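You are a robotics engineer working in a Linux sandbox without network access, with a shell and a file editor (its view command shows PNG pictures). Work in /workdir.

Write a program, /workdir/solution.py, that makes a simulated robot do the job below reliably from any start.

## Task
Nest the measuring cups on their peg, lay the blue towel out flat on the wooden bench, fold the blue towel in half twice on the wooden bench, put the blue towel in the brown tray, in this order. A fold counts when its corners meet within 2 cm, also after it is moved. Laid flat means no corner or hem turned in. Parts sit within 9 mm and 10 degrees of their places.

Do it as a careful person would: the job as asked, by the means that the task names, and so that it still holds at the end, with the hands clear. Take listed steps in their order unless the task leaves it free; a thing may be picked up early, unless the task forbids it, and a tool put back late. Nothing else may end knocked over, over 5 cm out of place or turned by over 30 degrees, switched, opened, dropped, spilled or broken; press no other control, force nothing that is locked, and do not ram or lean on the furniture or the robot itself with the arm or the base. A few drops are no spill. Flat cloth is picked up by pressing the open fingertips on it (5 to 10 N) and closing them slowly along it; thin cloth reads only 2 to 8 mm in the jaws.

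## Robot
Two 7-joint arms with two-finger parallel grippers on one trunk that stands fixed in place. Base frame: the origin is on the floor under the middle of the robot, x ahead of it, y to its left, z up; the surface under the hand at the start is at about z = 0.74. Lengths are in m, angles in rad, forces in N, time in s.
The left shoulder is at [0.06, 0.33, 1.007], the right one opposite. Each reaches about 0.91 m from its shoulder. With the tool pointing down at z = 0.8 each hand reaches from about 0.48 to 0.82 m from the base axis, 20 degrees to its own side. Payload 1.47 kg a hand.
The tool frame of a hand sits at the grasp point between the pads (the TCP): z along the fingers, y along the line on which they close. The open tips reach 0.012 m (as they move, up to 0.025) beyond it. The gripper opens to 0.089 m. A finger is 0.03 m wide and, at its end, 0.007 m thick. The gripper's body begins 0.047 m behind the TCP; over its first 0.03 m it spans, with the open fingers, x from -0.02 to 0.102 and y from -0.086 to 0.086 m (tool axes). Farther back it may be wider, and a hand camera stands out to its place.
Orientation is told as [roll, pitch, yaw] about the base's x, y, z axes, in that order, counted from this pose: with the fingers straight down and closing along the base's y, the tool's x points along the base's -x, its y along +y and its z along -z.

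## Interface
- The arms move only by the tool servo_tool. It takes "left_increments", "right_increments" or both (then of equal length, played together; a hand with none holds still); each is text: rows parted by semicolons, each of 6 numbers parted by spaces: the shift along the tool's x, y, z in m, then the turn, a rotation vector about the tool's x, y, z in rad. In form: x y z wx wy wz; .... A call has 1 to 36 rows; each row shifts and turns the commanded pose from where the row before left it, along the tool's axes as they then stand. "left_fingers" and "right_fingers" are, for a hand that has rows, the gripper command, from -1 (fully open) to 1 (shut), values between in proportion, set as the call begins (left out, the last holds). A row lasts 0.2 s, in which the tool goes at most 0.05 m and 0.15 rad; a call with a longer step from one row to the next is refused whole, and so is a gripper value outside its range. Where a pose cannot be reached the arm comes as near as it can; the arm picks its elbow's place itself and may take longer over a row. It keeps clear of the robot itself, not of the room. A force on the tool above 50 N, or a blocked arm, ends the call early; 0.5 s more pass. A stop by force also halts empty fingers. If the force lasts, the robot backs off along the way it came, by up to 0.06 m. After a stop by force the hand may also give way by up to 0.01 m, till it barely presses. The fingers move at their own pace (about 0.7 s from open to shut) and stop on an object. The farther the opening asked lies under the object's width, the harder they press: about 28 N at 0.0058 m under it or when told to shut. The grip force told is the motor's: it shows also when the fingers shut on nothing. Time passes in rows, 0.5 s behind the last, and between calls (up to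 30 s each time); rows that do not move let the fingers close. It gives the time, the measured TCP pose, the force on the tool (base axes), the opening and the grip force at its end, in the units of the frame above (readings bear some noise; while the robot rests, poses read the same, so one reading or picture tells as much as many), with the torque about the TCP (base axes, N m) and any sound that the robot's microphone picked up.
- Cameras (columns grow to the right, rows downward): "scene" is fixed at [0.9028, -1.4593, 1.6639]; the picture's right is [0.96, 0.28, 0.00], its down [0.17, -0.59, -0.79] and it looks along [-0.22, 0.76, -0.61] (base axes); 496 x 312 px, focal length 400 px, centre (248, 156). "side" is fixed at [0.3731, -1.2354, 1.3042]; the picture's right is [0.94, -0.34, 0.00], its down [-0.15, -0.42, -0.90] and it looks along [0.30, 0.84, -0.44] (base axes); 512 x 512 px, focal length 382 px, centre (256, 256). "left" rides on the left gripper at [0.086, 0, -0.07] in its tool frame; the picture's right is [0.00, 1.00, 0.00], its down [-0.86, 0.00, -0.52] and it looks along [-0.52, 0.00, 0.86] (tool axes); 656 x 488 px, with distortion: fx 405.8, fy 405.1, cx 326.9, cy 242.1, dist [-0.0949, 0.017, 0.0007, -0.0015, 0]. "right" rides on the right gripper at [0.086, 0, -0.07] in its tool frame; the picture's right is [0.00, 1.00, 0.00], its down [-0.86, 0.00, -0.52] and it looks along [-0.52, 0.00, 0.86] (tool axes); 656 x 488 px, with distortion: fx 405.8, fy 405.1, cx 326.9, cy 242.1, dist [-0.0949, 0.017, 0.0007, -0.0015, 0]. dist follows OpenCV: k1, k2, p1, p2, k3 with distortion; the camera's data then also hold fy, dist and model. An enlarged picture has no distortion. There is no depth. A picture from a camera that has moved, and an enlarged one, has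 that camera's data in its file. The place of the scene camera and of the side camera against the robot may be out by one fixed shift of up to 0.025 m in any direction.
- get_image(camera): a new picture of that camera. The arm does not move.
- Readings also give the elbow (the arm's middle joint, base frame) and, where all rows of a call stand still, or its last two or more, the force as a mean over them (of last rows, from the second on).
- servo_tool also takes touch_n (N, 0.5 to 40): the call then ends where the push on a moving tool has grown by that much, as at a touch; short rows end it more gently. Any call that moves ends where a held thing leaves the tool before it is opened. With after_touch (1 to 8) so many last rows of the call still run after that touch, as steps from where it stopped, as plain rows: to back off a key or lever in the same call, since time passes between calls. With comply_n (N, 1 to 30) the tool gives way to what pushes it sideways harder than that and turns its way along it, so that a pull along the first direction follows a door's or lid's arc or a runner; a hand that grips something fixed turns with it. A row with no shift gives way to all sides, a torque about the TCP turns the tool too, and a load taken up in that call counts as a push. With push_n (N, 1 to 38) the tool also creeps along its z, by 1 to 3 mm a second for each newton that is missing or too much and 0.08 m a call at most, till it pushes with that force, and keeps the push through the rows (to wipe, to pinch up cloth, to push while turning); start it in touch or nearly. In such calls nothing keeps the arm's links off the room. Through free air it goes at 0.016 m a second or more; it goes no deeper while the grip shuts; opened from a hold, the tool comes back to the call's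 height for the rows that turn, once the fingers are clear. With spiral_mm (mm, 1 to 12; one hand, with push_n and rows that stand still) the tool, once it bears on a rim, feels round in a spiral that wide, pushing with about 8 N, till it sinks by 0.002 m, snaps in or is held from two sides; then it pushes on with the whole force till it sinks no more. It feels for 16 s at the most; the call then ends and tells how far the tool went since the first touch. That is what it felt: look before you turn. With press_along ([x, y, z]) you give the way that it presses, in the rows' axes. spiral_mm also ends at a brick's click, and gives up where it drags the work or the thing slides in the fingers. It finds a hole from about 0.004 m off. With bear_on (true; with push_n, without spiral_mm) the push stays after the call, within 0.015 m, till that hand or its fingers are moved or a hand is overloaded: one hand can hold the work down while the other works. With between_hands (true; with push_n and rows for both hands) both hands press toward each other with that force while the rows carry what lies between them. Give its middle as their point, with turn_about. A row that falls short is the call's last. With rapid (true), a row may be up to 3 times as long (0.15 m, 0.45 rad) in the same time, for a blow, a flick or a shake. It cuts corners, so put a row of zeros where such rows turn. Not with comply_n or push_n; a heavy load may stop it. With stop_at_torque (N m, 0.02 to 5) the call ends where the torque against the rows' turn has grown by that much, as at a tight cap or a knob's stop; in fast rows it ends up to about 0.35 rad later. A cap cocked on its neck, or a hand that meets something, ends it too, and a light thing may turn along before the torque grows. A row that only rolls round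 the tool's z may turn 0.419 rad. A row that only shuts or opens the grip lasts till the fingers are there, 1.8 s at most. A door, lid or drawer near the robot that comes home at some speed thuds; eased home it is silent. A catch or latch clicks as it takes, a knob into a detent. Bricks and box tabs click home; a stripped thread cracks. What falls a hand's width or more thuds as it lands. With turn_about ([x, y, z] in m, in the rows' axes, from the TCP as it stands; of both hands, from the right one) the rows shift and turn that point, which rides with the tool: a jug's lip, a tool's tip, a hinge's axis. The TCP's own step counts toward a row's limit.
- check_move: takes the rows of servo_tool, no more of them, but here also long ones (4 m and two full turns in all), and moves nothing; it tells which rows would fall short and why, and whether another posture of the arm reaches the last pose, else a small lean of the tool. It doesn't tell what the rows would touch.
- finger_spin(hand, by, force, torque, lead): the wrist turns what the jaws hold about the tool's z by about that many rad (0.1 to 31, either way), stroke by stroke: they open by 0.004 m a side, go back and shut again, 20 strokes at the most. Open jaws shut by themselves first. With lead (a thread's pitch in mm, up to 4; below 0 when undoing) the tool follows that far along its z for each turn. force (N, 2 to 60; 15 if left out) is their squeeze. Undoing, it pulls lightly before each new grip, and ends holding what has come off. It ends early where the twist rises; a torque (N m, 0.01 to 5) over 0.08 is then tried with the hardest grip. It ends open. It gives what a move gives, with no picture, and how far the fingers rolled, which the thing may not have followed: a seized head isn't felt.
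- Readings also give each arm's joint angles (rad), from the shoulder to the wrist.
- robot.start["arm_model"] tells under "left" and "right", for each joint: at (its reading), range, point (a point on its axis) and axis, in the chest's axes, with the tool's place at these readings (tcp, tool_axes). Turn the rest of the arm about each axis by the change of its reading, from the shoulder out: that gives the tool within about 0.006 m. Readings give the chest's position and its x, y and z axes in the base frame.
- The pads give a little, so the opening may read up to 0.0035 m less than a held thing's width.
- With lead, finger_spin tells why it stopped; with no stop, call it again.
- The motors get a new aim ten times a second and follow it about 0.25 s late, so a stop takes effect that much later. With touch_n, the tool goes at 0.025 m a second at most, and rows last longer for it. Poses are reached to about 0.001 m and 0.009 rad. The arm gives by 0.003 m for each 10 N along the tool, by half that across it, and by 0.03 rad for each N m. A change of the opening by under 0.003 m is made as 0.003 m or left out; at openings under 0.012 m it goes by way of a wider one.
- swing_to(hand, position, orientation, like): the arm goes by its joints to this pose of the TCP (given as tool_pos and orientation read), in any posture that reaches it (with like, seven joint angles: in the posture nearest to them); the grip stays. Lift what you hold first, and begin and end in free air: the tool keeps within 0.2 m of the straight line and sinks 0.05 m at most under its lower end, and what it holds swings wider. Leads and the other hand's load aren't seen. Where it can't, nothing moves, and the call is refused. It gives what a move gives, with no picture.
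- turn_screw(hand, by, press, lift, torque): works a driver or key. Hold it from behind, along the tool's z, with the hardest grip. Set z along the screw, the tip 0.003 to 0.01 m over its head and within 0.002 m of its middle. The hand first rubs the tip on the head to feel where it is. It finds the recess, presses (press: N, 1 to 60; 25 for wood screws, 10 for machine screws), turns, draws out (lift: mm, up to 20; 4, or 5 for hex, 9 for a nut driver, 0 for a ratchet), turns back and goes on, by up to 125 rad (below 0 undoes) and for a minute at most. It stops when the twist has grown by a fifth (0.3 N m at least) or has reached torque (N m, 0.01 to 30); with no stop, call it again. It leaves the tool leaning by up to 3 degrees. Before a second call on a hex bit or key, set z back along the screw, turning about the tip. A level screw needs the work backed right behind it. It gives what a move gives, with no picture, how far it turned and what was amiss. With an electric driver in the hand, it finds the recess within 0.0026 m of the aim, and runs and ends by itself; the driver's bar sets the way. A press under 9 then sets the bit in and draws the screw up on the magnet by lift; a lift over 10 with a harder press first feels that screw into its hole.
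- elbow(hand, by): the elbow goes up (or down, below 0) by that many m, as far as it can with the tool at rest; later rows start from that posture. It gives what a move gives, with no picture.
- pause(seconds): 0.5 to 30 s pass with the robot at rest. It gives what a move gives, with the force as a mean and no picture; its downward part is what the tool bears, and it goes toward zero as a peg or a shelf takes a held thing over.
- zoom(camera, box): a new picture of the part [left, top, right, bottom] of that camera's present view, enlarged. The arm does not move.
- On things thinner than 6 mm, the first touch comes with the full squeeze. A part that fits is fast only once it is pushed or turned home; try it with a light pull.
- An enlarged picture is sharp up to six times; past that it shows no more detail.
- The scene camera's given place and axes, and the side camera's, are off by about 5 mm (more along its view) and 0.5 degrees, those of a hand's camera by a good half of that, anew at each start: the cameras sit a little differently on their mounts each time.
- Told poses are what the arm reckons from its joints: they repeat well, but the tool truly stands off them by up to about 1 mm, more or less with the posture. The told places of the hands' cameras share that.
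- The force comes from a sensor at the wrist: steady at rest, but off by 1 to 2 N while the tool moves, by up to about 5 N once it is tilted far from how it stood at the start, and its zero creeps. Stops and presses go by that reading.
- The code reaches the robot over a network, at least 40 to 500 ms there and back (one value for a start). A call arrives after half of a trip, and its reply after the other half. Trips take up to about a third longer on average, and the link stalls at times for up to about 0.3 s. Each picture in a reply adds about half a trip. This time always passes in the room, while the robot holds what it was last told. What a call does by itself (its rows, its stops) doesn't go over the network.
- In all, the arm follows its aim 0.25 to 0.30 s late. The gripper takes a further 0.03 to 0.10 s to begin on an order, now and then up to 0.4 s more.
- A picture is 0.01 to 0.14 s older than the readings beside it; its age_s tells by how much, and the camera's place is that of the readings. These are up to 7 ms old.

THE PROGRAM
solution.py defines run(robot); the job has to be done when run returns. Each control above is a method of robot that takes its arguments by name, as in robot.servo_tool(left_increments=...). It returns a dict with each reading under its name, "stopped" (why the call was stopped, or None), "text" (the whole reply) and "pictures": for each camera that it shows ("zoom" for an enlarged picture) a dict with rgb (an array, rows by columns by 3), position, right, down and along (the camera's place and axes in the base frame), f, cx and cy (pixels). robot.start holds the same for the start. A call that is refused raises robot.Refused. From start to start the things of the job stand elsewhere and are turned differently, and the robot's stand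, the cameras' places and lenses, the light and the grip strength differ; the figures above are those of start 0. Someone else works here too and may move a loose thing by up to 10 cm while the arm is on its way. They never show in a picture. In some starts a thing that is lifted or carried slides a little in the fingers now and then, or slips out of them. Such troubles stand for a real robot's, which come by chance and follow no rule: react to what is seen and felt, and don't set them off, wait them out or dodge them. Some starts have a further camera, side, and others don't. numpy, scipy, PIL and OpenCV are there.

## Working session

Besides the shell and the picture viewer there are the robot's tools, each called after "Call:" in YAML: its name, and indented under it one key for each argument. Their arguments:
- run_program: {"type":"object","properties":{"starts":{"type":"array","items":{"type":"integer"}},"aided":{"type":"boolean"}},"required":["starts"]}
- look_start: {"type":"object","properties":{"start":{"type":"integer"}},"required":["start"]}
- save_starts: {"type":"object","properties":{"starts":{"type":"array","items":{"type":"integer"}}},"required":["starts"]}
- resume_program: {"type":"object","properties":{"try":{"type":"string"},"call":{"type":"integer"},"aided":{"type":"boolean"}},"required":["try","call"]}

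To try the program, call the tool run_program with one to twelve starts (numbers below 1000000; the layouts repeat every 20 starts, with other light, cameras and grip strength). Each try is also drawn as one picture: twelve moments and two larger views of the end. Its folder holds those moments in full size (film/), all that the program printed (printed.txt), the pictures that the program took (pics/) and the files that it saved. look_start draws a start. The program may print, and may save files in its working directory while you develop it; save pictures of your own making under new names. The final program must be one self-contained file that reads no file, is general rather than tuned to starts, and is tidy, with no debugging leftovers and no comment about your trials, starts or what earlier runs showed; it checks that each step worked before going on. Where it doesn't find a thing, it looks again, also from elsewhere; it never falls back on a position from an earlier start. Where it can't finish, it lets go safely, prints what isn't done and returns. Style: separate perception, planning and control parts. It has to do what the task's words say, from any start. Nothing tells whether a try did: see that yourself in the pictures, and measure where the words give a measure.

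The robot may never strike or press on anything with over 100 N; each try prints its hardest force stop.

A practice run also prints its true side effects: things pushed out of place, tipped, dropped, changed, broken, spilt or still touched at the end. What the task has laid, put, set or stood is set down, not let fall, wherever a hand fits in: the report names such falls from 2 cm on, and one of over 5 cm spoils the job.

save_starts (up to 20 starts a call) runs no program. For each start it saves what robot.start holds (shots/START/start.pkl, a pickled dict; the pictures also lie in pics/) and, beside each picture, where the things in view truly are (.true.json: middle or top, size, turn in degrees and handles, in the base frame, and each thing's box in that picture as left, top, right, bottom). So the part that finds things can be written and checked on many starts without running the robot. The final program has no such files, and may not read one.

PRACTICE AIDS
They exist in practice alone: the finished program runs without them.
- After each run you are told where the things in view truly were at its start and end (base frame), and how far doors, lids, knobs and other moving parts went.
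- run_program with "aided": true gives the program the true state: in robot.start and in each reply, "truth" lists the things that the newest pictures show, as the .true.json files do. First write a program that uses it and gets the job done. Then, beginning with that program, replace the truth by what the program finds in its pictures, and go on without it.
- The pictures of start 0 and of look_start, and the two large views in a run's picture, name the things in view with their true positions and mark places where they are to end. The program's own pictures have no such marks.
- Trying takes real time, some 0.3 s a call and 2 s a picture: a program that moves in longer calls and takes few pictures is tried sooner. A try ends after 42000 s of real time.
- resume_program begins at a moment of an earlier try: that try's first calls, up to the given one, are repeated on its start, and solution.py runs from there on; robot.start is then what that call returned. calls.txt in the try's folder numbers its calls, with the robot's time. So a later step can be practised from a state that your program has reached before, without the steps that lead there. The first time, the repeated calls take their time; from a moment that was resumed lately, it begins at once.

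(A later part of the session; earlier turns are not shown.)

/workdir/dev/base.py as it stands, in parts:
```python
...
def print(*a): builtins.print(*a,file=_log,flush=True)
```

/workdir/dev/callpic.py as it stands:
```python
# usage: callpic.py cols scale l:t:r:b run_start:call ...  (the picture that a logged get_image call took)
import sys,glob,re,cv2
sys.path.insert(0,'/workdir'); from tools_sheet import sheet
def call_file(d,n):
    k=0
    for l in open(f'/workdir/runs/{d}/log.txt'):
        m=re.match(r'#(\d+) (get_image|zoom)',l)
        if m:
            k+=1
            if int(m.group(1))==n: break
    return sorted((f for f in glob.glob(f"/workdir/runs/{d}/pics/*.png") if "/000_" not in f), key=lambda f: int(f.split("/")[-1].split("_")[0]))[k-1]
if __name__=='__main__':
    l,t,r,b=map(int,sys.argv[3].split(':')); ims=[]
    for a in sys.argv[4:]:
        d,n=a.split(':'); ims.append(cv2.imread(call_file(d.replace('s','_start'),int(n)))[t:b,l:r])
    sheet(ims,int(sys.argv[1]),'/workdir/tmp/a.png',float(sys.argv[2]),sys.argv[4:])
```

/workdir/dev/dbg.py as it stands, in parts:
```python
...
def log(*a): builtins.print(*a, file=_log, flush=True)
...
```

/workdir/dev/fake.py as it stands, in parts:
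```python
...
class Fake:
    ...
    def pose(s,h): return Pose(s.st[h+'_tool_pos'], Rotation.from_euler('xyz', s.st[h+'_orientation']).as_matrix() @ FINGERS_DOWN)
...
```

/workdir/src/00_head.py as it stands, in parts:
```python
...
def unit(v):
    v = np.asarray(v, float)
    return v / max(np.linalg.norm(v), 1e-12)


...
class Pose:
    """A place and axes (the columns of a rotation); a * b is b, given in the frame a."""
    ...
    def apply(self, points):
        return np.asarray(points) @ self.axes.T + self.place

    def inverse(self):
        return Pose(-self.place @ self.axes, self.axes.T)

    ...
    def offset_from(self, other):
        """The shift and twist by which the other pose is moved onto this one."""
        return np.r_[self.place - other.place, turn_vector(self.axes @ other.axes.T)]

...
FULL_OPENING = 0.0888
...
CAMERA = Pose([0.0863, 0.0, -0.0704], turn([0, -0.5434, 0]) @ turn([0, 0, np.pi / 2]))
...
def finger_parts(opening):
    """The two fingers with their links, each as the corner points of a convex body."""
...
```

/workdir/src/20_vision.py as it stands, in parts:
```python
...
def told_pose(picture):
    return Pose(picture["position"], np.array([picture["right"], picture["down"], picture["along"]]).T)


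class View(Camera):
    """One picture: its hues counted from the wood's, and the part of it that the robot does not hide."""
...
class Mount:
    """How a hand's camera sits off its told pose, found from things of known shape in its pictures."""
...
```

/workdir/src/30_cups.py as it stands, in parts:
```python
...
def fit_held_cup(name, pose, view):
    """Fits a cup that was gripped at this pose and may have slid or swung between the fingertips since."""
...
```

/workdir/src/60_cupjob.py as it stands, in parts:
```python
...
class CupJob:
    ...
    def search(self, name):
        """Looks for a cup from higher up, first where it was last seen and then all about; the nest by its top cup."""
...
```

```bash
cd /workdir; awk '/refit orange/{f=1} f{print} /refit white/{if(f) exit}' runs/046_start97/log.txt | sed -e 's/q\[[^]]*\]//' | cut -c1-215 | head -130
```

```text
  refit orange share 0.87 at [654.672 162.927 785.371] tilt 18.6 yaw 32.7 | err [-1.1  0.1 -1.1] yaw 3.7 truetilt 20
  hold (array([0.047, 0.   , 0.019]), array([-0.98 ,  0.   , -0.199]), array([ 0.199,  0.   , -0.98 ]), array([ 0.279,  1.04 , -0.032,  0.933, -0.097,  1.354, -2.33 ]))
#55 t=92.8 w=4 servo[24] left_fin=0.06 l [0.706 0.178 0.856] [0.22 0.05 0.52] F[0.6 0.3 0.4] op0.0415/0   
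#56 t=93.7 w=1 servo[1]  l [0.707 0.178 0.841] [0.22 0.05 0.52] F[0.3 0.2 0.2] op0.0415/0   
#57 get_image left
  pregrasp orange share 1.00 at [655.75  163.52  787.119] tilt 20.2 yaw 32.8 | err [-0.7  0.8  0.2] yaw 3.8 truetilt 20
#58 t=96.7 w=2 servo[5] touch_n=4 l [0.7   0.188 0.792] [0.24 0.06 0.53] F[ 0.2 -0.3  0.2] op0.0415/0   
#59 t=98.6 w=2 servo[1] left_fin=0.73 l [0.7   0.188 0.793] [0.24 0.06 0.53] F[ 0.6 -0.2  0.1] op0.0199/22   
#60 t=101.9 w=4 servo[13]  l [0.621 0.237 0.879] [0.24 0.06 0.52] F[ 0.6 -0.2 -0.6] op0.0204/22   
#61 get_image left
  held orange change [  1.904   1.142   4.674   0.819 123.167  -0.766] share 0.36 at [573.628 215.22  862.738] tilt 15.6 yaw 30.7 | err [-3.3  4.2 -3.4] yaw 1.7 truetilt 0
#62 t=107.8 w=7 servo[24]  l [0.368 0.35  0.909] [-0.01 -0.2  -3.1 ] F[ 0.5  0.1 -0.3] op0.0204/21   
#63 get_image left
  held orange change [  2.713   0.15    3.624  25.286 134.86    3.87 ] share 0.48 at [414.063 352.431 880.408] tilt 8.2 yaw -177.9 | err [-0.4 -2.4 -3.4] yaw 3.1 truetilt 21
  refit teal share 0.58 at [385.205 231.351 792.491] tilt 0.1 yaw -177.5 | err [-0.6  0.2  0.5] yaw 0.5 truetilt 0
#64 t=110.5 w=3 servo[8]  l [0.339 0.229 0.87 ] [ 0.   -0.2  -3.09] F[ 0.6 -0.4  0.1] op0.0199/21   
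#65 get_image left
  held orange change [ 0.472  0.321  2.102 10.342 80.763 22.844] share 0.43 at [383.644 230.516 845.45 ] tilt 4.5 yaw -178.5 | err [ 0.2 -4.3 -2.7] yaw 3.5 truetilt 24
#66 t=112.5 w=2 servo[5] touch_n=2.5 l [0.338 0.23  0.851] [ 0.  -0.2 -3.1] F[ 0.4  0.2 -0.5] op0.0199/22   
#67 t=113.7 w=1 servo[3] touch_n=2.5 l [0.339 0.229 0.85 ] [ 0.  -0.2 -3.1] F[ 0.   0.1 -0.3] op0.0199/21  stopped in row 2 (left hand): the force on the tool changed by as much as was asked; the commanded pose now 
#68 t=115.2 w=2 servo[4]  l [0.338 0.23  0.909] [ 0.  -0.2 -3.1] F[ 0.7  0.1 -0.3] op0.0199/20   
#69 get_image left
  held orange change [-1.604  0.107  1.369  2.908 39.468  8.032] share 0.42 at [382.05  231.615 887.292] tilt 2.6 yaw -177.8 | err [-1.7 -5.8 -2.3] yaw 4.2 truetilt 24
#70 t=117.7 w=3 servo[6]  l [0.369 0.349 0.911] [ 0.  -0.2 -3.1] F[0.3 0.1 0.4] op0.0199/21   
#71 get_image left
  held orange change [-1.026  0.15  -0.022 -9.026 47.808 10.085] share 0.51 at [413.02  351.512 889.083] tilt 2.9 yaw -178.0 | err [-0.9 -6.  -1.2] yaw 4.0 truetilt 24
  refit teal share 0.49 at [383.183 232.138 792.53 ] tilt 0.0 yaw -177.0 | err [-0.6  0.8  0.5] yaw 0.0 truetilt 0
#72 t=120.0 w=2 servo[6]  l [0.334 0.246 1.092] [0.   0.37 2.85] F[ 0.6  0.8 -0.4] op0.0199/20   
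#73 get_image left
  search pink None
#74 t=123.6 w=4 servo[12]  l [0.648 0.256 1.093] [0.   0.37 3.02] F[0.8 0.3 0.1] op0.0199/21   
#75 get_image left
  search pink None
#76 t=125.9 w=2 servo[6]  l [0.453 0.124 1.094] [-0.    0.36  2.66] F[ 0.3 -0.4  0. ] op0.0199/21   
#77 get_image left
  search pink None
#78 t=128.2 w=2 servo[6]  l [0.368 0.305 1.093] [0.   0.37 3.06] F[ 0.2  0.  -0.6] op0.0199/21   
#79 get_image left
  search pink None
#80 t=130.5 w=2 servo[6]  l [0.499 0.437 1.093] [ 0.    0.37 -2.9 ] F[ 0.3  0.5 -0.4] op0.0199/21   
#81 get_image left
  search pink None
#82 get_image left
  held orange change [ -0.307   0.298  -0.451 -10.719  47.108   1.912] share 0.52 at [ 546.721  449.147 1101.291] tilt 30.3 yaw -166.5 | err [ 1.3 -6.  -1.1] yaw -7.5 truetilt 29
#83 t=134.9 w=4 servo[12]  l [0.369 0.349 0.911] [-0.  -0.2 -3.1] F[ 0.4 -0.1 -0.5] op0.0196/17   
#84 get_image left
  held orange change [-2.059  0.161  0.794 -8.127 31.004 10.225] share 0.50 at [412.918 351.428 889.649] tilt 2.1 yaw -178.1 | err [-1.7 -6.9 -2.3] yaw 4.9 truetilt 27
  refit teal share 0.55 at [383.028 232.413 792.665] tilt 0.0 yaw -177.0 | err [-0.7  1.   0.7] yaw 0.0 truetilt 0
#85 t=137.2 w=2 servo[6]  l [0.335 0.246 1.094] [-0.    0.37  2.85] F[ 0.5  0.3 -0.3] op0.0196/17   
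#86 get_image left
  search pink None
#87 t=140.6 w=4 servo[12]  l [0.649 0.256 1.094] [-0.    0.37  3.02] F[0.2 0.  0. ] op0.0196/17   
#88 get_image left
  search pink None
#89 t=143.0 w=2 servo[6]  l [0.452 0.124 1.094] [0.   0.36 2.66] F[ 0.   0.1 -0.3] op0.0196/17   
#90 get_image left
  search pink None
#91 t=145.2 w=2 servo[6]  l [0.367 0.305 1.093] [0.01 0.37 3.06] F[ 0.2  0.2 -0.4] op0.0196/16   
#92 get_image left
  search pink None
#93 t=147.6 w=3 servo[6]  l [0.498 0.438 1.093] [-0.    0.37 -2.9 ] F[0.  0.4 0.1] op0.0196/16   
#94 get_image left
  search pink None
#95 get_image left
  held orange change [-1.63   0.162  0.814 -2.243 37.878 -3.42 ] share 0.43 at [ 545.337  450.783 1098.483] tilt 30.6 yaw -165.7 | err [ 2.2 -7.4 -3.1] yaw -8.7 truetilt 32
#96 t=151.3 w=4 servo[12]  l [0.367 0.349 0.91 ] [-0.  -0.2 -3.1] F[ 0.3  0.1 -0.6] op0.0196/16   
#97 get_image left
  held orange change [-1.501 -0.601  0.915 18.29  44.235  9.267] share 0.45 at [411.63  350.766 888.203] tilt 3.1 yaw -178.2 | err [-1.3 -8.  -3.1] yaw 6.8 truetilt 31
  refit teal share 0.58 at [383.316 232.144 792.388] tilt 0.1 yaw -177.0 | err [-0.5  0.8  0.4] yaw 0.0 truetilt 0
#98 t=154.0 w=3 servo[8]  l [0.337 0.23  0.871] [ 0.   -0.2  -3.09] F[ 0.1  0.  -0.5] op0.0196/17   
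#99 get_image left
  held orange change [-1.595 -0.312  1.012  8.113 39.956  2.602] share 0.33 at [381.004 232.269 848.536] tilt 2.8 yaw -177.2 | err [-0.8 -7.5 -2.9] yaw 6.8 truetilt 30
#100 t=156.1 w=2 servo[5] touch_n=2.5 l [0.336 0.23  0.851] [ 0.   -0.2  -3.08] F[ 0.5 -0.3 -0.5] op0.0196/16   
#101 t=157.2 w=2 servo[3] touch_n=2.5 l [0.337 0.23  0.85 ] [ 0.   -0.2  -3.08] F[ 0.6  0.  -0.3] op0.0192/15  stopped in row 2 (left hand): the force on the tool changed by as much as was asked; the commanded pose 
#102 t=158.7 w=2 servo[4]  l [0.337 0.23  0.91 ] [ 0.   -0.2  -3.08] F[ 0.2 -0.3 -0.3] op0.0192/15   
#103 get_image left
  held orange change [ -3.471   0.076  -1.211  -0.685 -18.567  -2.324] share 0.40 at [379.717 232.592 893.182] tilt 1.3 yaw -176.4 | err [-1.9 -8.7 -2.4] yaw 6.6 truetilt 32
#104 t=160.3 w=1 servo[1]  l [0.336 0.23  0.95 ] [ 0.   -0.2  -3.08] F[ 0.8  0.2 -0.4] op0.0192/15   
#105 t=161.9 w=2 servo[6]  l [0.488 0.231 0.93 ] [ 0.   -0.2   3.02] F[ 0.7  0.  -0.2] op0.0124/0  stopped in row 5 (left hand): the held thing left the tool; the commanded pose is now the measured one 
#106 t=168.2 w=5 servo[4] touch_n=2 l [0.55  0.234 0.809] [ 0.   -0.2   2.95] F[ 0.6  0.  -0.3] op0.0124/0   
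#107 t=169.3 w=1 servo[1] left_fin=0.28 l [0.55  0.234 0.809] [ 0.   -0.2   2.95] F[ 0.7 -0.3  0. ] op0.0316/0   
#108 t=170.6 w=1 servo[3]  l [0.55  0.234 0.866] [ 0.   -0.2   2.95] F[ 0.2 -0.2 -0.6] op0.0316/0   
#109 t=172.6 w=1 servo[6] left_fin=-1.0 l [0.361 0.23  0.947] [ 0.    0.   -3.07] F[ 0.1 -0.3  0. ] op0.0888/0   
#110 get_image left
  refit orange share 0.29 at [385.452 232.389 832.047] tilt 15.3 yaw -179.3 | err [-215.2  112.7   50.6] yaw -111.3 truetilt 15
#111 t=174.8 w=1 servo[6] left_fin=-1.0 l [0.33  0.248 1.094] [0.   0.36 2.84] F[ 0.5 -0.3  0.1] op0.0888/0   
#112 get_image left
  search orange None
#113 t=178.4 w=2 servo[12] left_fin=-1.0 l [0.649 0.257 1.093] [-0.    0.37  3.02] F[-0.4 -0.1  0.8] op0.0888/0   
#114 get_image left
  search orange share 0.96 at [553.467 150.925 783.66 ] tilt 13.9 yaw -66.3 | err [ 0.3 -0.4 -1.9] yaw 1.7 truetilt 15
#115 t=182.0 w=2 servo[12] left_fin=-1.0 l [0.565 0.124 0.939] [ 0.   -0.    1.99] F[ 0.6  0.1 -0.1] op0.0888/0   
#116 get_image left
  refit orange share 0.96 at [552.941 151.707 785.958] tilt 15.3 yaw -66.6 | err [-0.6  0.9 -0.4] yaw 1.4 truetilt 15
  hold (array([0.072, 0.   , 0.018]), array([-1.,  0.,  0.]), array([ 0.,  0., -1.]), array([ 0.562,  0.689, -0.055,  1.588, -0.216,  1.029,  2.613]))
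#117 t=188.0 w=4 servo[24] left_fin=0.06 l [0.582 0.07  0.856] [ 0.08  0.25 -1.16] F[ 0.4 -0.2  0.2] op0.0424/0   
#118 t=188.9 w=1 servo[1]  l [0.582 0.07  0.835] [ 0.09  0.26 -1.16] F[ 0.8 -0.3  0.2] op0.0424/0   
#119 get_image left
  pregrasp orange share 1.00 at [553.416 151.404 786.047] tilt 14.9 yaw -66.6 | err [ 0.   0.5 -0. ] yaw 1.4 truetilt 15
#120 t=191.9 w=2 servo[5] touch_n=4 l [0.582 0.083 0.785] [ 0.09  0.25 -1.16] F[0.7 0.1 0.4] op0.0424/0   
#121 t=193.2 w=1 servo[1] left_fin=0.73 l [0.582 0.083 0.785] [ 0.09  0.25 -1.17] F[ 0.7 -0.1  0.1] op0.0199/21   
#122 t=196.4 w=4 servo[12]  l [0.542 0.139 0.871] [ 0.09  0.24 -1.16] F[ 0.5  0.2 -0.1] op0.0199/21   
#123 get_image left
  held orange change [-0.212  0.108 -0.7   -6.134 -3.258 -0.696] share 1.00 at [513.786 207.028 872.102] tilt 15.1 yaw -66.4 | err [-0.2  0.2  0.1] yaw 1.6 truetilt 15
#124 t=201.0 w=5 servo[18]  l [0.431 0.109 0.938] [-0.   -0.01 -3.09] F[ 0.7 -0.2 -0.5] op0.0199/21   
#125 get_image left
  held orange change [ 0.123 -0.029 -0.192  4.337  3.927  1.656] share 1.00 at [502.287 112.834 920.292] tilt 1.2 yaw -176.9 | err [ 0.1 -0.1 -0.4] yaw 0.1 truetilt 1
  refit teal share 0.67 at [382.703 233.347 792.212] tilt 0.1 yaw -177.4 | err [0.9 0.2 0.2] yaw -0.4 truetilt 0
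#126 t=204.1 w=3 servo[10]  l [0.311 0.23  0.868] [-0.   -0.   -3.09] F[ 0.1 -0.5 -0.8] op0.0199/21   
#127 get_image left
  held orange change [-0.115 -0.16   0.058  9.554 -0.841  1.952] share 1.00 at [382.9   234.416 850.896] tilt 1.2 yaw -176.9 | err [-0.1  0.7 -0.1] yaw 0.1 truetilt 0
#128 t=206.1 w=2 servo[5] touch_n=2.5 l [0.311 0.229 0.859] [ 0.01  0.   -3.08] F[ 0.2  0.  -0.1] op0.0199/21  stopped in row 5 (left hand): the force on the tool changed by as much as was asked; the commanded pose 
#129 t=207.7 w=2 servo[4]  l [0.311 0.23  0.919] [ 0.01  0.   -3.08] F[ 0.7  0.1 -0.7] op0.0199/22   
#130 get_image left
  held orange change [ -0.423   0.669  -0.098 -36.482 -22.001  -2.594] share 1.00 at [382.954 233.795 903.567] tilt 2.7 yaw -176.8 | err [-0.4  0.1 -0.4] yaw 0.2 truetilt 3
#131 t=210.0 w=3 servo[6]  l [0.402 0.107 0.908] [-0.03 -0.02 -3.09] F[ 0.3 -0.1 -0.4] op0.0199/21   
#132 get_image left
  held orange change [ 0.102  0.065 -0.088 -4.216  0.13  -0.573] share 1.00 at [472.348 111.673 891.297] tilt 0.8 yaw -177.3 | err [0.3 0.8 0.3] yaw -0.3 truetilt 0
  refit teal share 0.62 at [382.556 233.803 792.5  ] tilt 0.1 yaw -177.3 | err [0.8 0.6 0.5] yaw -0.3 truetilt 0
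#133 t=212.8 w=3 servo[9]  l [0.312 0.23  0.869] [-0.04 -0.03 -3.09] F[ 0.6 -0.1 -0.2] op0.0199/21   
#134 get_image left
  held orange change [-0.032 -0.063  0.01   3.755 -0.548  1.518] share 1.00 at [382.564 233.722 851.267] tilt 0.9 yaw -177.3 | err [-0.5  0.1  0.3] yaw -0.3 truetilt 0
#135 t=214.9 w=2 servo[5] touch_n=2.5 l [0.312 0.23  0.85 ] [-0.03 -0.02 -3.09] F[ 0.6  0.  -0.3] op0.0199/21   
#136 t=216.3 w=2 servo[3] touch_n=2.5 l [0.311 0.23  0.832] [-0.04 -0.02 -3.09] F[ 0.1  0.1 -0.3] op0.0199/21   
#137 t=217.4 w=1 servo[1] left_fin=0.28 l [0.311 0.23  0.832] [-0.04 -0.02 -3.09] F[ 0.2 -0.3  0.2] op0.0319/0   
#138 t=218.5 w=1 servo[2]  l [0.311 0.23  0.867] [-0.04 -0.02 -3.09] F[0.6 0.  0.6] op0.0319/0   
#139 t=220.5 w=1 servo[6] left_fin=-1.0 l [0.363 0.232 0.954] [ 0.   -0.01 -3.09] F[ 0.4 -0.1  0.1] op0.0883/0   
#140 get_image left
  check share 0.72 at [382.239 233.794 792.645] tilt 0.1 yaw -176.7 | err [0.5 0.3 0.7] yaw 0.3 truetilt 0 
        share 0.94 at [381.525 235.11  807.727] tilt 0.6 yaw -175.7 | err [0.8 0.4 0.4] yaw 0.3 truetilt 0 
```

```bash
cd /workdir; cat src/42_plan_cups.py
```

```text
# ----------------------------------------------------------------------------
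# Planning: cups
# ----------------------------------------------------------------------------
NEST_STEP = 0.005
CARRY_Z = BENCH_Z + BOARD_THICK + CUP_HEIGHT + PEG_HEIGHT + 0.01
SLACK_OPENING = 0.022
APPROACH = Pose([0, 0, -0.05])
LYING = 0.9  # the tilt from which a cup has to be stood up first


def box_gap(points, low, high):
    beyond = np.maximum(np.subtract(low, points), np.subtract(points, high))
    return np.linalg.norm(np.maximum(beyond, 0), axis=-1) + np.minimum(beyond.max(-1), 0)


def cup_gap(cup, points, handle=True):
    """How far each point lies from a cup, its body taken as solid."""
    local = cup.pose.inverse().apply(points)
    radial = np.c_[np.hypot(local[:, 0], local[:, 1]), local[:, 2]]
    gaps = box_gap(radial, (-1, -CUP_HEIGHT), (CUP_RADIUS[cup.name], 0))
    for part in cup_parts(cup.name)[1:] if handle else []:
        gaps = np.minimum(gaps, box_gap(local, part.min(0), part.max(0)))
    return gaps


def room_at(points, cups, board):
    """The least gap between these points and the bench, the board and the cups."""
    gaps = [points[:, 2] - BENCH_Z] + [cup_gap(cup, points) for cup in cups]
    if board is not None:
        gaps.append(np.maximum(board.gap(points), points[:, 2] - BENCH_Z - BOARD_THICK))
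    return min(gap.min() for gap in gaps)


def filled(parts):
    """Points all over and through these convex bodies."""
    shares = np.linspace(0, 1, 6)[:, None, None, None]
    return np.unique(np.concatenate([(shares * part[:, None] + (1 - shares) * part[None]).reshape(-1, 3)
                                     for part in parts]).round(4), axis=0)


@lru_cache(maxsize=None)
def hand_points(opening):
    return filled(hand_parts(opening))


class Hold:
    """A way to hold a cup: the tool's pose in the cup's frame, and the width between the pads."""

    def __init__(self, tool, width):
        self.tool, self.width = tool, width
        self.opening = min(width + SLACK_OPENING, FULL_OPENING)


def handle_holds(name):
    """Holds on the edges of a cup's handle, each with its drawback."""
    for along in np.linspace(CUP_RADIUS[name] + 0.021, 0.082, 4):
        for yaw in (0.0, np.pi):
            for pitch in (0.0, 0.2, -0.2, 0.4, -0.4, 0.6, -0.6):
                for depth in (0.009, 0.0065):
                    axes = tool_axes(yaw, (pitch, 0.0))
                    tips = np.array([along, 0.0, 0.008 * abs(pitch) - depth])
                    yield (Hold(Pose(tips - tip_reach(0.02) * axes[:, 2], axes), 2 * HANDLE_HALF),
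                           1.5 * abs(pitch) + 200 * (0.009 - depth) + 4 * abs(along - 0.068) + 0.15 * (yaw > 0))


def rim_holds(name):
    """Holds on a cup's wall, with one finger inside, each with its drawback."""
    radius = CUP_RADIUS[name]
    width = 0.002 + 0.012 ** 2 / (2 * radius)
    for around in np.radians(np.arange(60, 301, 20)):
        for half in (0.0, np.pi):
            axes = tool_axes(around + np.pi / 2 + half)
            tips = at_height((radius - width / 2) * direction(around), -0.016)
            yield Hold(Pose(tips - tip_reach(width) * axes[:, 2], axes), width), 0.0


def body_holds(name):
    """Holds across a cup's body that slant in past its mouth, each with its drawback."""
    width = 2 * CUP_RADIUS[name]
    for around in np.radians(np.arange(0, 360, 10)):
        for slant in (0.6, 0.8, 1.0, -0.6, -0.8, -1.0):
            for depth, past in ((0.016, 0.010), (0.022, 0.010), (0.022, 0.005), (0.027, 0.005)):
                axes = turn([0, 0, around]) @ tool_axes(0.0, (slant, 0.0))
                tips = np.array([0.0, 0.0, -depth]) + past * axes[:, 2]
                yield Hold(Pose(tips - tip_reach(width) * axes[:, 2], axes), width), abs(abs(slant) - 0.75) + 60 * (0.01 - past)


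def plan_hold(model, cup, holds, others, board, goal=None):
    """The best of the holds that has room and is in reach, also with the cup at its goal; or None."""
    rated = []
    for hold, drawback in holds:
        points = (cup.pose * hold.tool).apply(hand_points(hold.opening))
        room = room_at(points, others, board)
        if hold.width > HANDLE_HALF:
            room = min(room, cup_gap(cup, points, hold.width > 0.03).min() + 0.002)
        if room > 0.0005:
            rated.append((drawback + 150 * max(0.006 - room, 0), hold))
    best, least = None, np.inf
    for drawback, hold in sorted(rated, key=lambda entry: entry[0]):
        if drawback >= least:
            break
        tools = [pose * hold.tool for pose in (cup.pose, goal or cup.pose)]
        strain = max(model.strain(tool) for tool in tools + [tools[0] * APPROACH, tools[0].moved(0.09 * UP)])
        cost = drawback + 0.2 * strain + 5 * max(strain - 1.03, 0)
        if cost < least:
            best, least = hold, cost
    return best


def plan_lift(cup, hold, others, board):
    """The tool's way up to carrying height; where there is room it leads in over the board at once."""
    points = np.concatenate(cup.parts() + [(cup.pose * hold.tool).apply(hand_points(hold.opening))])
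    rise, first = (CARRY_Z - points[:, 2].min()) * UP, 0.016 * UP
    inward = at_height(board.middle - cup.pose.place[:2], 0.0) if board else np.zeros(3)
    ways = [(first + share * inward, rise + share * inward) for share in (0.4, 0.3, 0.2, 0.1)]
    for low, high in ways:
        if all(room_at(points + first + share * (low - first), others, None) > 0.008 for share in (0.3, 0.6, 1.0)):
            return [(cup.pose * hold.tool).moved(by) for by in (first, low, high)]
    return [(cup.pose * hold.tool).moved(rise)]


def plan_set_down(model, name, hold, others, board):
    """A pose in which a held cup can be stood on a free part of the board, or None."""
    points = np.concatenate(cup_parts(name) + [hold.tool.apply(hand_points(hold.opening))])
    spans = board.size / 2 - CUP_RADIUS[name] - 0.01
    spots = board.at(box(np.linspace(-spans[0], spans[0], 7), np.linspace(-spans[1], spans[1], 4), (0,))[:, :2])
    best, least = None, 1.2
    for spot in spots:
        outward = model.azimuth(spot) - heading(hold.tool.axes[:, 2])
        for yaw in outward + np.arange(0, 6, np.pi / 3):
            pose = Pose(at_height(spot, BENCH_Z + BOARD_THICK + CUP_HEIGHT), turn([0, 0, yaw]))
            cramped = 20 * max(0.04 - min([1.0] + [cup_gap(cup, pose.apply(points)).min() for cup in others]), 0)
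            if cramped < min(0.7, least) and (cost := cramped + model.strain(pose * hold.tool)) < least:
                best, least = pose, cost
    return best


def seat_of(name, peg_cup, under):
    """Where a cup belongs: its hole round the peg and its body in the cup under it, given in the biggest's frame."""
    peg = np.array([HOLE_X, 0.0, 0.0])
    twist = Pose(peg, turn([0, 0, 0.4 * heading(peg - under.place)])) * Pose(-peg)
    return peg_cup.pose * Pose(UP * NEST_STEP * (INNER_CUPS.index(name) + 1)) * twist


def is_seated(cup, peg_cup):
    """Whether a cup lies level in the nest, as deep as it belongs and with the peg through its hole."""
    local = peg_cup.pose.inverse() * cup.pose
    hole, depth = local.apply([HOLE_X, 0, 0]), NEST_STEP * (INNER_CUPS.index(cup.name) + 1)
    return (cup.share > SEEN and np.hypot(hole[0] - HOLE_X, hole[1]) < 0.0045 and np.hypot(*local.place[:2]) < 0.008
            and abs(local.place[2] - depth) < 0.005 and abs(hole[2] - depth) < 0.005)


def plan_aim(model, view, over, peg_cup):
    """A pose near the one over the nest from which the camera sees the nest past the cup in the hand.

    The view is any in which that cup is hidden.
    """
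    body, peg = (peg_cup.pose.apply(part) for part in cup_parts(PEG_CUP, True))
    rated = []
    for offset in box(np.arange(-0.12, 0.13, 0.03), np.arange(-0.12, 0.13, 0.03), (0.04, 0.07)):
        pose = over.moved(offset)
        seen = [view.shows(view.project((view.tool * pose.inverse()).apply(part))).mean() for part in (body, peg)]
        rated.append((seen[0] + seen[1] ** 4 - 1.5 * np.linalg.norm(offset), pose))
    limit = max(1.0, model.strain(over))
    return next((pose for _, pose in sorted(rated, key=lambda entry: -entry[0]) if model.strain(pose) <= limit), over)


def release_height(hold):
    """How far over its seat a cup is let go, so that the fingertips stay above the handle under it."""
    lowest = min(hold.tool.apply(part)[:, 2].min() for part in finger_parts(hold.width))
    return max(-lowest - NEST_STEP, 0.0) + 0.0005
```

```bash
cd /workdir; grep -E "^  search" runs/0[1-4]*_start*/log.txt | sed -e 's#runs/##' -e 's#/log.txt##' | cut -c1-150; python3 dev/callpic.py 3 0.8 0:0:656:488 046s97:57 046s97:61 046s97:63 046s97:71 046s97:73 046s97:79
```

```text
011_start0:  search yellow share 1.00 at [411.566 366.576 794.134] tilt 6.8 yaw 160.1 | err [0.8 2.2 5.2] yaw 1.1 truetilt 14
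011_start0:  search white share 0.98 at [662.353 302.495 809.54 ] tilt 6.9 yaw 8.2 | err [-4.8  1.3 13.2] yaw 0.2 truetilt 0
011_start10:  search pink share 0.92 at [468.107 276.08  810.537] tilt 2.6 yaw 89.5 | err [-0.1 -3.4 17.9] yaw 0.5 truetilt 2
011_start5:  search pink share 0.95 at [483.411 328.18  807.135] tilt 2.1 yaw 79.0 | err [-0.1 -3.8 14.8] yaw 0.0 truetilt 0
013_start7:  search yellow None
013_start7:  search yellow None
013_start7:  search yellow share 0.98 at [310.349 335.458 790.484] tilt 0.6 yaw -9.9 | err [-1.8  2.6 -1.6] yaw -0.9 truetilt 0
013_start7:  search yellow None
013_start7:  search yellow share 0.93 at [327.066 286.777 793.675] tilt 4.8 yaw -11.5 | err [-1.3  3.3 -0.1] yaw 0.5 truetilt 0
014_start10:  search orange None
014_start10:  search orange None
014_start10:  search orange share 1.00 at [553.821 228.632 791.437] tilt 3.1 yaw 54.9 | err [-1.2 -0.1 -0. ] yaw -0.1 truetilt 0
014_start10:  search white share 0.99 at [436.253 370.762 812.849] tilt 7.0 yaw 87.8 | err [-0.5 -3.1 16.3] yaw -0.2 truetilt 0
014_start15:  search pink share 1.00 at [568.366 340.351 807.755] tilt 4.5 yaw 134.9 | err [-0.3 -1.3 13.4] yaw -0.1 truetilt 0
014_start7:  search white share 0.98 at [499.663 317.253 807.538] tilt 6.3 yaw -10.7 | err [-2.3  3.  11.5] yaw -0.7 truetilt 0
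016_start0:  search yellow None
016_start0:  search yellow None
016_start0:  search yellow None
016_start0:  search yellow None
016_start0:  search yellow None
016_start0:  search yellow None
016_start0:  search yellow None
016_start0:  search yellow None
016_start0:  search yellow None
016_start0:  search yellow None
016_start0:  search yellow None
016_start0:  search yellow None
016_start0:  search yellow None
016_start0:  search yellow None
016_start0:  search yellow None
016_start0:  search yellow None
016_start0:  search yellow None
016_start0:  search yellow None
016_start0:  search yellow None
016_start0:  search yellow None
016_start0:  search yellow None
016_start0:  search yellow None
016_start0:  search yellow None
016_start0:  search yellow None
016_start0:  search yellow None
016_start11:  search white share 0.95 at [477.075 348.845 799.555] tilt 9.6 yaw -28.0 | err [ 0.4  2.9 13.5] yaw 2.0 truetilt 0
016_start4:  search pink share 0.92 at [544.597 271.621 806.574] tilt 1.3 yaw 82.5 | err [-0.7 -3.8 15. ] yaw -0.5 truetilt 0
016_start5:  search white share 0.98 at [548.556 427.88  812.573] tilt 7.7 yaw 21.4 | err [-3.2 -0.1 15.9] yaw 0.4 truetilt 0
032_start0:  search yellow share 0.93 at [465.75  304.49  799.682] tilt 7.6 yaw 157.3 | err [-2.3  1.1  9.7] yaw 0.3 truetilt 0
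032_start0:  search orange None
032_start0:  search orange None
032_start0:  search orange share 0.98 at [605.64   81.215 778.744] tilt 1.4 yaw -88.5 | err [ 0.   1.4 -1.7] yaw 0.5 truetilt 0
032_start15:  search orange share 1.00 at [667.174 319.867 791.185] tilt 24.1 yaw 27.3 | err [-0.3  0.5  3.3] yaw 2.3 truetilt 23
032_start15:  search white share 0.98 at [491.596 442.869 812.651] tilt 10.5 yaw 72.1 | err [ 0.5 -2.3 14.3] yaw 0.1 truetilt 0
032_start15:  search white share 0.97 at [496.218 467.11  813.754] tilt 34.3 yaw 72.3 | err [-1.5 -1.  15.3] yaw 0.3 truetilt 31
032_start2:  search yellow share 0.99 at [379.946 317.963 770.713] tilt 172.4 yaw 68.4 | err [ 0.2  0.3 21. ] yaw 0.4 truetilt 0
032_start5:  search white share 0.97 at [579.169 421.411 817.174] tilt 34.8 yaw 29.3 | err [-3.2 -0.1 18.6] yaw 0.3 truetilt 31
032_start9:  search white share 0.96 at [582.832 200.658 812.523] tilt 4.6 yaw 78.5 | err [ 0.5 -1.9 17.5] yaw 0.5 truetilt 0
034_start10:  search white share 0.96 at [423.812 291.769 814.419] tilt 16.9 yaw 85.2 | err [ 2.5  5.3 33.9] yaw -0.8 truetilt 0
034_start10:  search white share 1.00 at [425.536 324.619 816.114] tilt 34.1 yaw 85.1 | err [-0.4 -2.2 18.1] yaw -2.9 truetilt 31
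034_start5:  search pink share 0.97 at [494.699 322.985 807.642] tilt 0.8 yaw 84.2 | err [-0.3 -3.5 15.6] yaw 0.2 truetilt 0
035_start0:  search white share 0.97 at [714.373 200.357 814.405] tilt 33.3 yaw -15.0 | err [-3.8  2.  16.3] yaw 1.0 truetilt 31
035_start1:  search orange share 1.00 at [721.227 312.966 786.075] tilt 1.2 yaw 53.1 | err [-0.4 -3.5  5.3] yaw 0.1 truetilt 0
035_start14:  search white share 0.98 at [521.428 446.787 800.658] tilt 0.0 yaw -9.4 | err [-0.2  0.4  8.7] yaw -0.4 truetilt 0
035_start2:  search pink share 1.00 at [527.062 163.762 805.402] tilt 7.9 yaw 97.2 | err [-0.7 -1.2 10.3] yaw 0.2 truetilt 0
035_start2:  search white share 0.94 at [507.494 296.395 818.985] tilt 12.0 yaw 33.4 | err [-1.3 -1.8 19.3] yaw -0.6 truetilt 0
035_start5:  search yellow None
035_start5:  search yellow share 0.97 at [432.119 412.499 793.77 ] tilt 2.3 yaw 90.3 | err [0.7 0.  2.1] yaw 0.3 truetilt 0
035_start5:  search yellow None
035_start5:  search yellow share 0.98 at [444.237 391.115 795.318] tilt 5.3 yaw 90.6 | err [1.7 0.1 2.9] yaw -0.4 truetilt 0
038_start23:  search yellow None
038_start23:  search yellow share 0.94 at [494.872 349.644 792.027] tilt 0.9 yaw 49.0 | err [ 0.   0.4 -0.4] yaw -1.0 truetilt 0
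038_start23:  search white None
038_start23:  search white share 0.82 at [646.968 357.676 792.99 ] tilt 2.5 yaw -69.0 | err [-1.   0.5  0.2] yaw -0.0 truetilt 0
038_start29:  search white share 0.95 at [511.971 201.949 812.771] tilt 7.5 yaw 81.1 | err [ 0.  -3.2 16.7] yaw 0.1 truetilt 0
039_start40:  search orange share 0.84 at [623.108 159.37  799.338] tilt 11.4 yaw -91.6 | err [1.9 3.  0.7] yaw -1.6 truetilt 0
039_start49:  search pink share 0.99 at [492.039 247.385 806.499] tilt 1.3 yaw 87.3 | err [-0.8 -2.2 14.1] yaw 0.3 truetilt 0
039_start49:  search white None
039_start49:  search white share 0.75 at [651.131  81.375 766.151] tilt 83.6 yaw 31.7 | err [-0.1 -1.9 -2.3] yaw 77.7 truetilt 88
039_start50:  search pink share 0.95 at [550.875 280.393 804.338] tilt 2.1 yaw 91.8 | err [-1.6 -2.5 11.5] yaw -0.2 truetilt 0
041_start52:  search yellow share 0.96 at [358.145 366.728 797.786] tilt 8.2 yaw 127.6 | err [-1.2  0.5  6.5] yaw 0.6 truetilt 0
041_start56:  search yellow share 1.00 at [355.022 435.874 789.39 ] tilt 3.1 yaw -5.1 | err [-1.7  0.9  8.1] yaw -0.1 truetilt 0
041_start62:  search orange None
041_start62:  search orange None
041_start62:  search orange share 0.91 at [545.469 199.101 792.175] tilt 2.2 yaw -71.5 | err [ 0.9 -0.3 -1.1] yaw 0.5 truetilt 0
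042_start66:  search white share 0.95 at [541.038 331.914 812.759] tilt 0.7 yaw 107.3 | err [ 2.7  1.1 20.7] yaw 0.3 truetilt 0
042_start69:  search white None
042_start69:  search white share 1.00 at [697.352 197.574 766.153] tilt 89.8 yaw 38.0 | err [-1.5  0.1  2.2] yaw 78.0 truetilt 88
044_start83:  search white share 0.96 at [601.075 322.336 814.594] tilt 6.4 yaw -67.7 | err [-0.4  3.5 18.5] yaw -0.7 truetilt 0
044_start86:  search pink None
044_start86:  search pink None
044_start86:  search pink None
044_start86:  search pink share 0.99 at [361.358 224.182 806.964] tilt 3.5 yaw 170.2 | err [1.9 0.7 3.6] yaw 0.2 truetilt 0
046_start89:  search white share 0.91 at [572.006 339.504 788.894] tilt 90.8 yaw 9.1 | err [-1.7 -5.3 10.8] yaw -82.9 truetilt 89
046_start89:  search white share 0.93 at [593.221 178.337 807.151] tilt 5.0 yaw -60.9 | err [-1.1  1.8 11.9] yaw 0.1 truetilt 0
046_start92:  search pink share 1.00 at [570.231 235.557 804.911] tilt 3.8 yaw 89.3 | err [-0.4 -2.6 11.5] yaw -0.7 truetilt 0
046_start97:  search pink None
046_start97:  search pink None
046_start97:  search pink None
046_start97:  search pink None
046_start97:  search pink None
046_start97:  search pink None
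046_start97:  search pink None
046_start97:  search pink None
046_start97:  search pink None
046_start97:  search pink None
046_start97:  search orange None
046_start97:  search orange share 0.96 at [553.467 150.925 783.66 ] tilt 13.9 yaw -66.3 | err [ 0.3 -0.4 -1.9] yaw 1.7 truetilt 15
```

View /workdir/tmp/a.png

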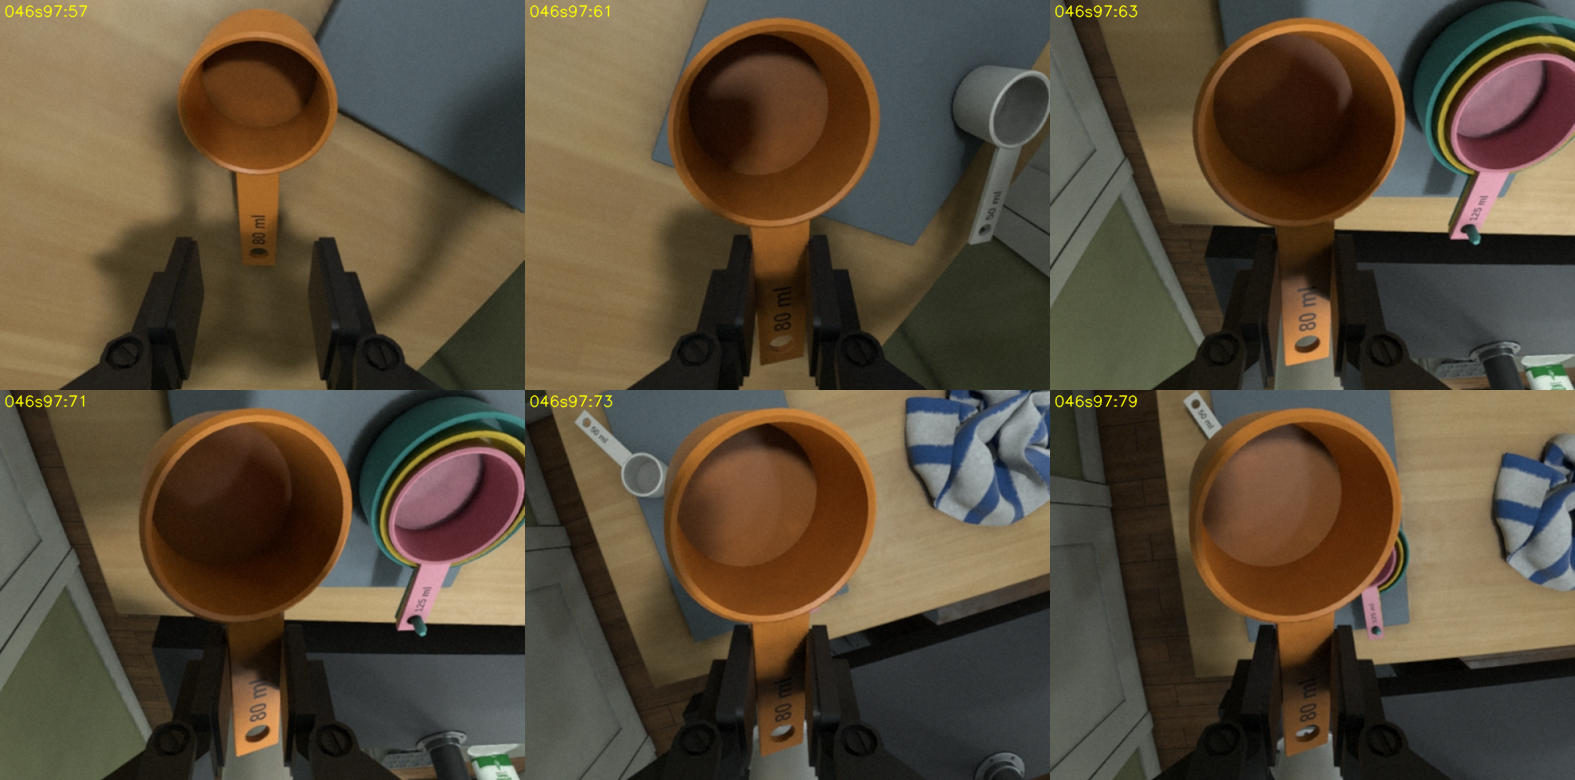

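```bash
cd /workdir; cat > tmp/heldset.py <<'E'
import sys,glob,json,re,pickle
for f in sorted(glob.glob('/workdir/src/[0-4]*')): exec(open(f).read())
np.set_printoptions(precision=3,suppress=True,linewidth=200)
def load(f):
    d=json.load(open(f[:-4]+'.json')); d['rgb']=cv2.imread(f)[:,:,::-1].copy(); return d
def arr(s): return np.array([float(x) for x in re.findall(r'-?\d+\.?\d*(?:e-?\d+)?',s)])
def events(d):
    files=sorted((f for f in glob.glob(d+'/pics/*.png') if '/000_' not in f),key=lambda f:int(f.split('/')[-1].split('_')[0]))
    k=0; hold=None; op=FULL_OPENING; ev=[]
    for l in open(d+'/log.txt'):
        m=re.match(r'#(\d+) (get_image|zoom)',l)
        if m: k+=1; call=int(m.group(1))
        m=re.search(r' l \[.*?op([\d.]+)/',l)
        if m: op=float(m.group(1))
        if l.startswith('  hold ('):
            a=[arr(x) for x in re.findall(r'array\(\[(.*?)\]',l)][:3]; x,z=unit(a[1]),unit(a[2]); y=unit(np.cross(z,x)); hold=Pose(a[0],np.c_[np.cross(y,z),y,z])
        if l.startswith('  held '): ev.append((l.split()[1],files[k-1],call,hold,op,l.strip()))
        if l.startswith('CUPS'): break
    return files,ev
def calib(files):
    pics=[load(f) for f in [f for f in files if f.endswith('_left.png')][:4]]
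    tools=[told_pose(p)*CAMERA.inverse() for p in pics]
    return Mount(pics,tools),np.median([View(p,hiding=[t.apply(q) for q in finger_parts(FULL_OPENING)]).wood for p,t in zip(pics,tools)],0)
def view_of(f,mount,wood,op):
    p=load(f); tool=told_pose(p)*CAMERA.inverse()
    v=View(p,mount.pose,wood,[tool.apply(q) for q in finger_parts(op)]); v.tool=tool; return v
if __name__=='__main__':
    files,ev=events('/workdir/runs/046_start97'); mount,wood=calib(files); base=IN_GRIP.copy()
    for name,f,call,hold,op,l in ev:
        if name!='orange': continue
        v=view_of(f,mount,wood,op); out=[]
        for k in (1,3,8):
            IN_GRIP=base*k; c=fit_held_cup(name,v.tool*hold.inverse(),v)
            out.append('%.2f tilt %2.0f %s'%(c.share,np.degrees(c.tilt),((c.pose.inverse()*v.tool).offset_from(hold)*1000).round().astype(int).tolist()))
        print(call,l.split()[-1],' | '.join(out))
E
python3 tmp/heldset.py; grep -hE '^  held' runs/0[34]*_start*/log.txt | python3 -c "
import sys,re,numpy as np
R=[]
for l in sys.stdin:
    m=re.search(r'change \[(.*?)\] share ([\d.]+)',l)
    if m:
        v=np.array(m.group(1).split(),float); R.append((np.linalg.norm(v[3:]),np.linalg.norm(v[:3]),float(m.group(2)),l.split()[1],v.round()))
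R.sort(key=lambda r:-r[0]); print(len(R))
for r in R[:32]: print('%.0f %.1f %.2f'%r[:3],r[3],r[4])
print(np.percentile([r[0] for r in R],[50,90,97]),np.percentile([r[1] for r in R],[50,90,97]))
print('low'); [print('%.0f %.1f %.2f'%r[:3],r[3],r[4]) for r in R if r[2]<0.65 and r[3]!='orange']
"
```

```text
61 0 0.37 tilt 15 [2, 1, 5, 1, 127, -2] | 0.69 tilt  5 [6, -3, 2, 162, 210, 15] | 1.00 tilt  0 [7, -5, -2, 226, 259, 26]
63 21 0.48 tilt  8 [3, 0, 4, 23, 135, 2] | 0.96 tilt 19 [7, -4, -1, 212, 251, 24] | 0.98 tilt 20 [7, -5, -2, 225, 253, 26]
65 24 0.42 tilt  5 [1, 0, 2, 12, 85, 23] | 0.46 tilt 13 [7, -1, 3, 103, 214, 7] | 0.83 tilt 22 [7, -6, -2, 300, 257, 40]
69 24 0.41 tilt  2 [-2, 0, 1, 2, 40, 7] | 0.35 tilt  9 [3, 0, 6, 68, 142, 1] | 0.38 tilt 12 [3, -3, 5, 152, 146, 10]
71 24 0.52 tilt  3 [-1, 0, 0, -8, 52, 9] | 0.54 tilt 17 [8, -3, -1, 185, 241, 0] | 0.94 tilt 24 [6, -7, -4, 352, 218, 33]
82 29 0.51 tilt 30 [0, 0, 0, -14, 45, 1] | 0.36 tilt 27 [2, -1, 6, 80, 113, -8] | 0.34 tilt 29 [2, -4, 4, 217, 111, 18]
84 27 0.51 tilt  2 [-2, 0, 1, -7, 35, 9] | 0.47 tilt 14 [8, -1, 1, 117, 223, -22] | 0.47 tilt 19 [9, -4, -2, 217, 259, -7]
95 32 0.43 tilt 31 [-2, 0, 1, -1, 35, -4] | 0.26 tilt 22 [7, 3, 2, -33, 188, -56] | 0.37 tilt 23 [9, 8, -2, -217, 243, -97]
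97 31 0.43 tilt  3 [-2, -1, 1, 20, 44, 8] | 0.45 tilt  4 [-2, -1, 1, 41, 43, 15] | 0.46 tilt  4 [-1, -1, 1, 41, 46, 16]
99 30 0.34 tilt  3 [-2, 0, 1, 7, 39, 2] | 0.45 tilt 18 [9, -2, -2, 119, 287, -34] | 0.61 tilt 25 [9, -6, -4, 328, 276, 6]
103 32 0.40 tilt  0 [-3, 0, -1, 11, -11, 2] | 0.42 tilt 10 [3, 3, -7, -123, 113, -66] | 0.41 tilt 13 [3, 5, -7, -193, 118, -96]
123 15 1.00 tilt 15 [0, 0, -1, -7, -3, -2] | 1.00 tilt 15 [0, 0, -1, -9, -3, -2] | 1.00 tilt 15 [0, 0, -1, -8, -3, -2]
125 1 1.00 tilt  1 [0, 0, -1, -4, 1, 0] | 1.00 tilt  1 [0, 0, -1, -5, 1, 0] | 1.00 tilt  1 [0, 0, -1, -5, 1, -1]
127 0 1.00 tilt  1 [0, 0, -1, 6, 0, 1] | 1.00 tilt  1 [0, 0, -1, 6, 0, 2] | 1.00 tilt  1 [0, 0, -1, 6, 0, 2]
130 3 1.00 tilt  3 [-1, 1, -1, -30, -22, 0] | 1.00 tilt  3 [-1, 1, -1, -32, -22, -1] | 1.00 tilt  3 [-1, 1, -1, -33, -22, -1]
132 0 1.00 tilt  0 [0, 1, -1, -35, -22, -1] | 1.00 tilt  0 [0, 1, -1, -38, -22, -2] | 1.00 tilt  0 [0, 1, -1, -38, -22, -2]
134 0 1.00 tilt  0 [0, 1, -1, -32, -22, -1] | 1.00 tilt  0 [0, 1, -1, -34, -22, -1] | 1.00 tilt  0 [0, 1, -1, -34, -22, -1]
1324
178 5.8 0.89 yellow [ -4.  -1.   4.  77. 160. -22.]
155 3.5 1.00 orange [  3.   0.  -1. -13. 155.   0.]
137 4.5 0.48 orange [  3.   0.   4.  25. 135.   4.]
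131 3.0 0.98 orange [  3.   1.   0. -29. 127.   2.]
123 5.2 0.36 orange [  2.   1.   5.   1. 123.  -1.]
113 2.4 0.99 white [  2.   1.  -1. -29. 109.  -3.]
108 2.5 0.99 yellow [  2.   0.   0. -13. 107.   7.]
107 2.6 0.90 white [  -3.   -0.   -0.   -7. -107.    6.]
94 2.4 0.80 orange [ 1. -0.  2.  2. 93.  0.]
92 3.4 0.86 orange [ 2. -0.  3.  8. 92. -3.]
89 3.0 1.00 orange [ 2. -2.  2. 69. 55.  5.]
88 3.0 1.00 yellow [ 3.  0. -0. -7. 88.  0.]
85 2.2 0.43 orange [ 0.  0.  2. 10. 81. 23.]
83 2.1 0.98 yellow [ 2.  0. -0. -6. 83.  0.]
82 2.2 0.88 white [ 2.  0.  1. -1. 82.  0.]
81 1.9 1.00 yellow [ 2.  0. -0. -1. 81. -4.]
81 1.9 0.83 yellow [ 2. -0. -0.  6. 81. -0.]
81 1.9 0.97 yellow [ 2.  0. -0.  4. 81. -3.]
80 1.8 0.96 orange [ 2. -0.  1. -1. 80. -6.]
80 2.0 1.00 orange [ 2. -0.  1.  6. 79. -3.]
79 1.9 0.86 white [ 2. -0. -1.  7. 79. -3.]
79 3.0 0.75 yellow [ -1.   1.  -3. -21.  76.   7.]
79 1.9 0.95 pink [ 2.  0. -0. -5. 79.  4.]
79 1.9 1.00 yellow [ 2.  0.  0.  5. 79.  4.]
77 2.1 0.99 pink [ 2. -0.  0.  3. 77. -0.]
76 1.8 1.00 yellow [ 2.  0. -0. -7. 75. -5.]
76 1.9 0.95 yellow [  1.   1.   1. -56.  51.   5.]
75 1.3 0.97 pink [ 1. -0.  1.  8. 75. -2.]
74 1.8 1.00 orange [ 2.  0.  0.  3. 73. -9.]
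72 1.5 0.98 orange [ 1. -0.  0.  3. 72.  4.]
72 1.6 0.92 white [ 2. -0. -0. 19. 70. -1.]
71 1.2 0.97 yellow [ 1. -0. -1. 13. 69.  5.]
[ 7.07133638 34.68192873 67.88531168] [0.3665452  1.64186012 3.0332117 ]
low
69 5.0 0.64 yellow [ -3.  -3.   3.  -3. -55. -41.]
49 0.5 0.60 white [  0.  -0.  -0.  -0. -49.  -6.]
49 3.5 0.64 yellow [ -1.  -3.   1.   7. -13. -46.]
32 0.7 0.54 white [ 1. -0. -0. -2. 32. -2.]
17 0.4 0.62 white [  0.   0.  -0. -17.   3.  -2.]
10 2.5 0.57 white [-2. -0.  1. 10. -2. -3.]
9 1.0 0.64 white [-0.  1. -1.  0. -5. -8.]
9 0.2 0.63 white [ 0.  0. -0. -8.  2.  1.]
8 0.3 0.64 white [ 0.  0. -0. -8.  2.  1.]
7 0.1 0.56 white [ 0. -0. -0.  7.  1.  1.]
7 0.3 0.63 white [ 0. -0. -0.  5.  4.  3.]
7 0.4 0.47 white [ 0.  0. -0.  5. -4.  3.]
7 2.0 0.63 white [-1.  0.  2. -4. -2.  5.]
6 0.3 0.47 white [ 0. -0. -0.  5. -3.  2.]
2 0.0 0.52 white [-0.  0. -0. -1.  1.  1.]
```

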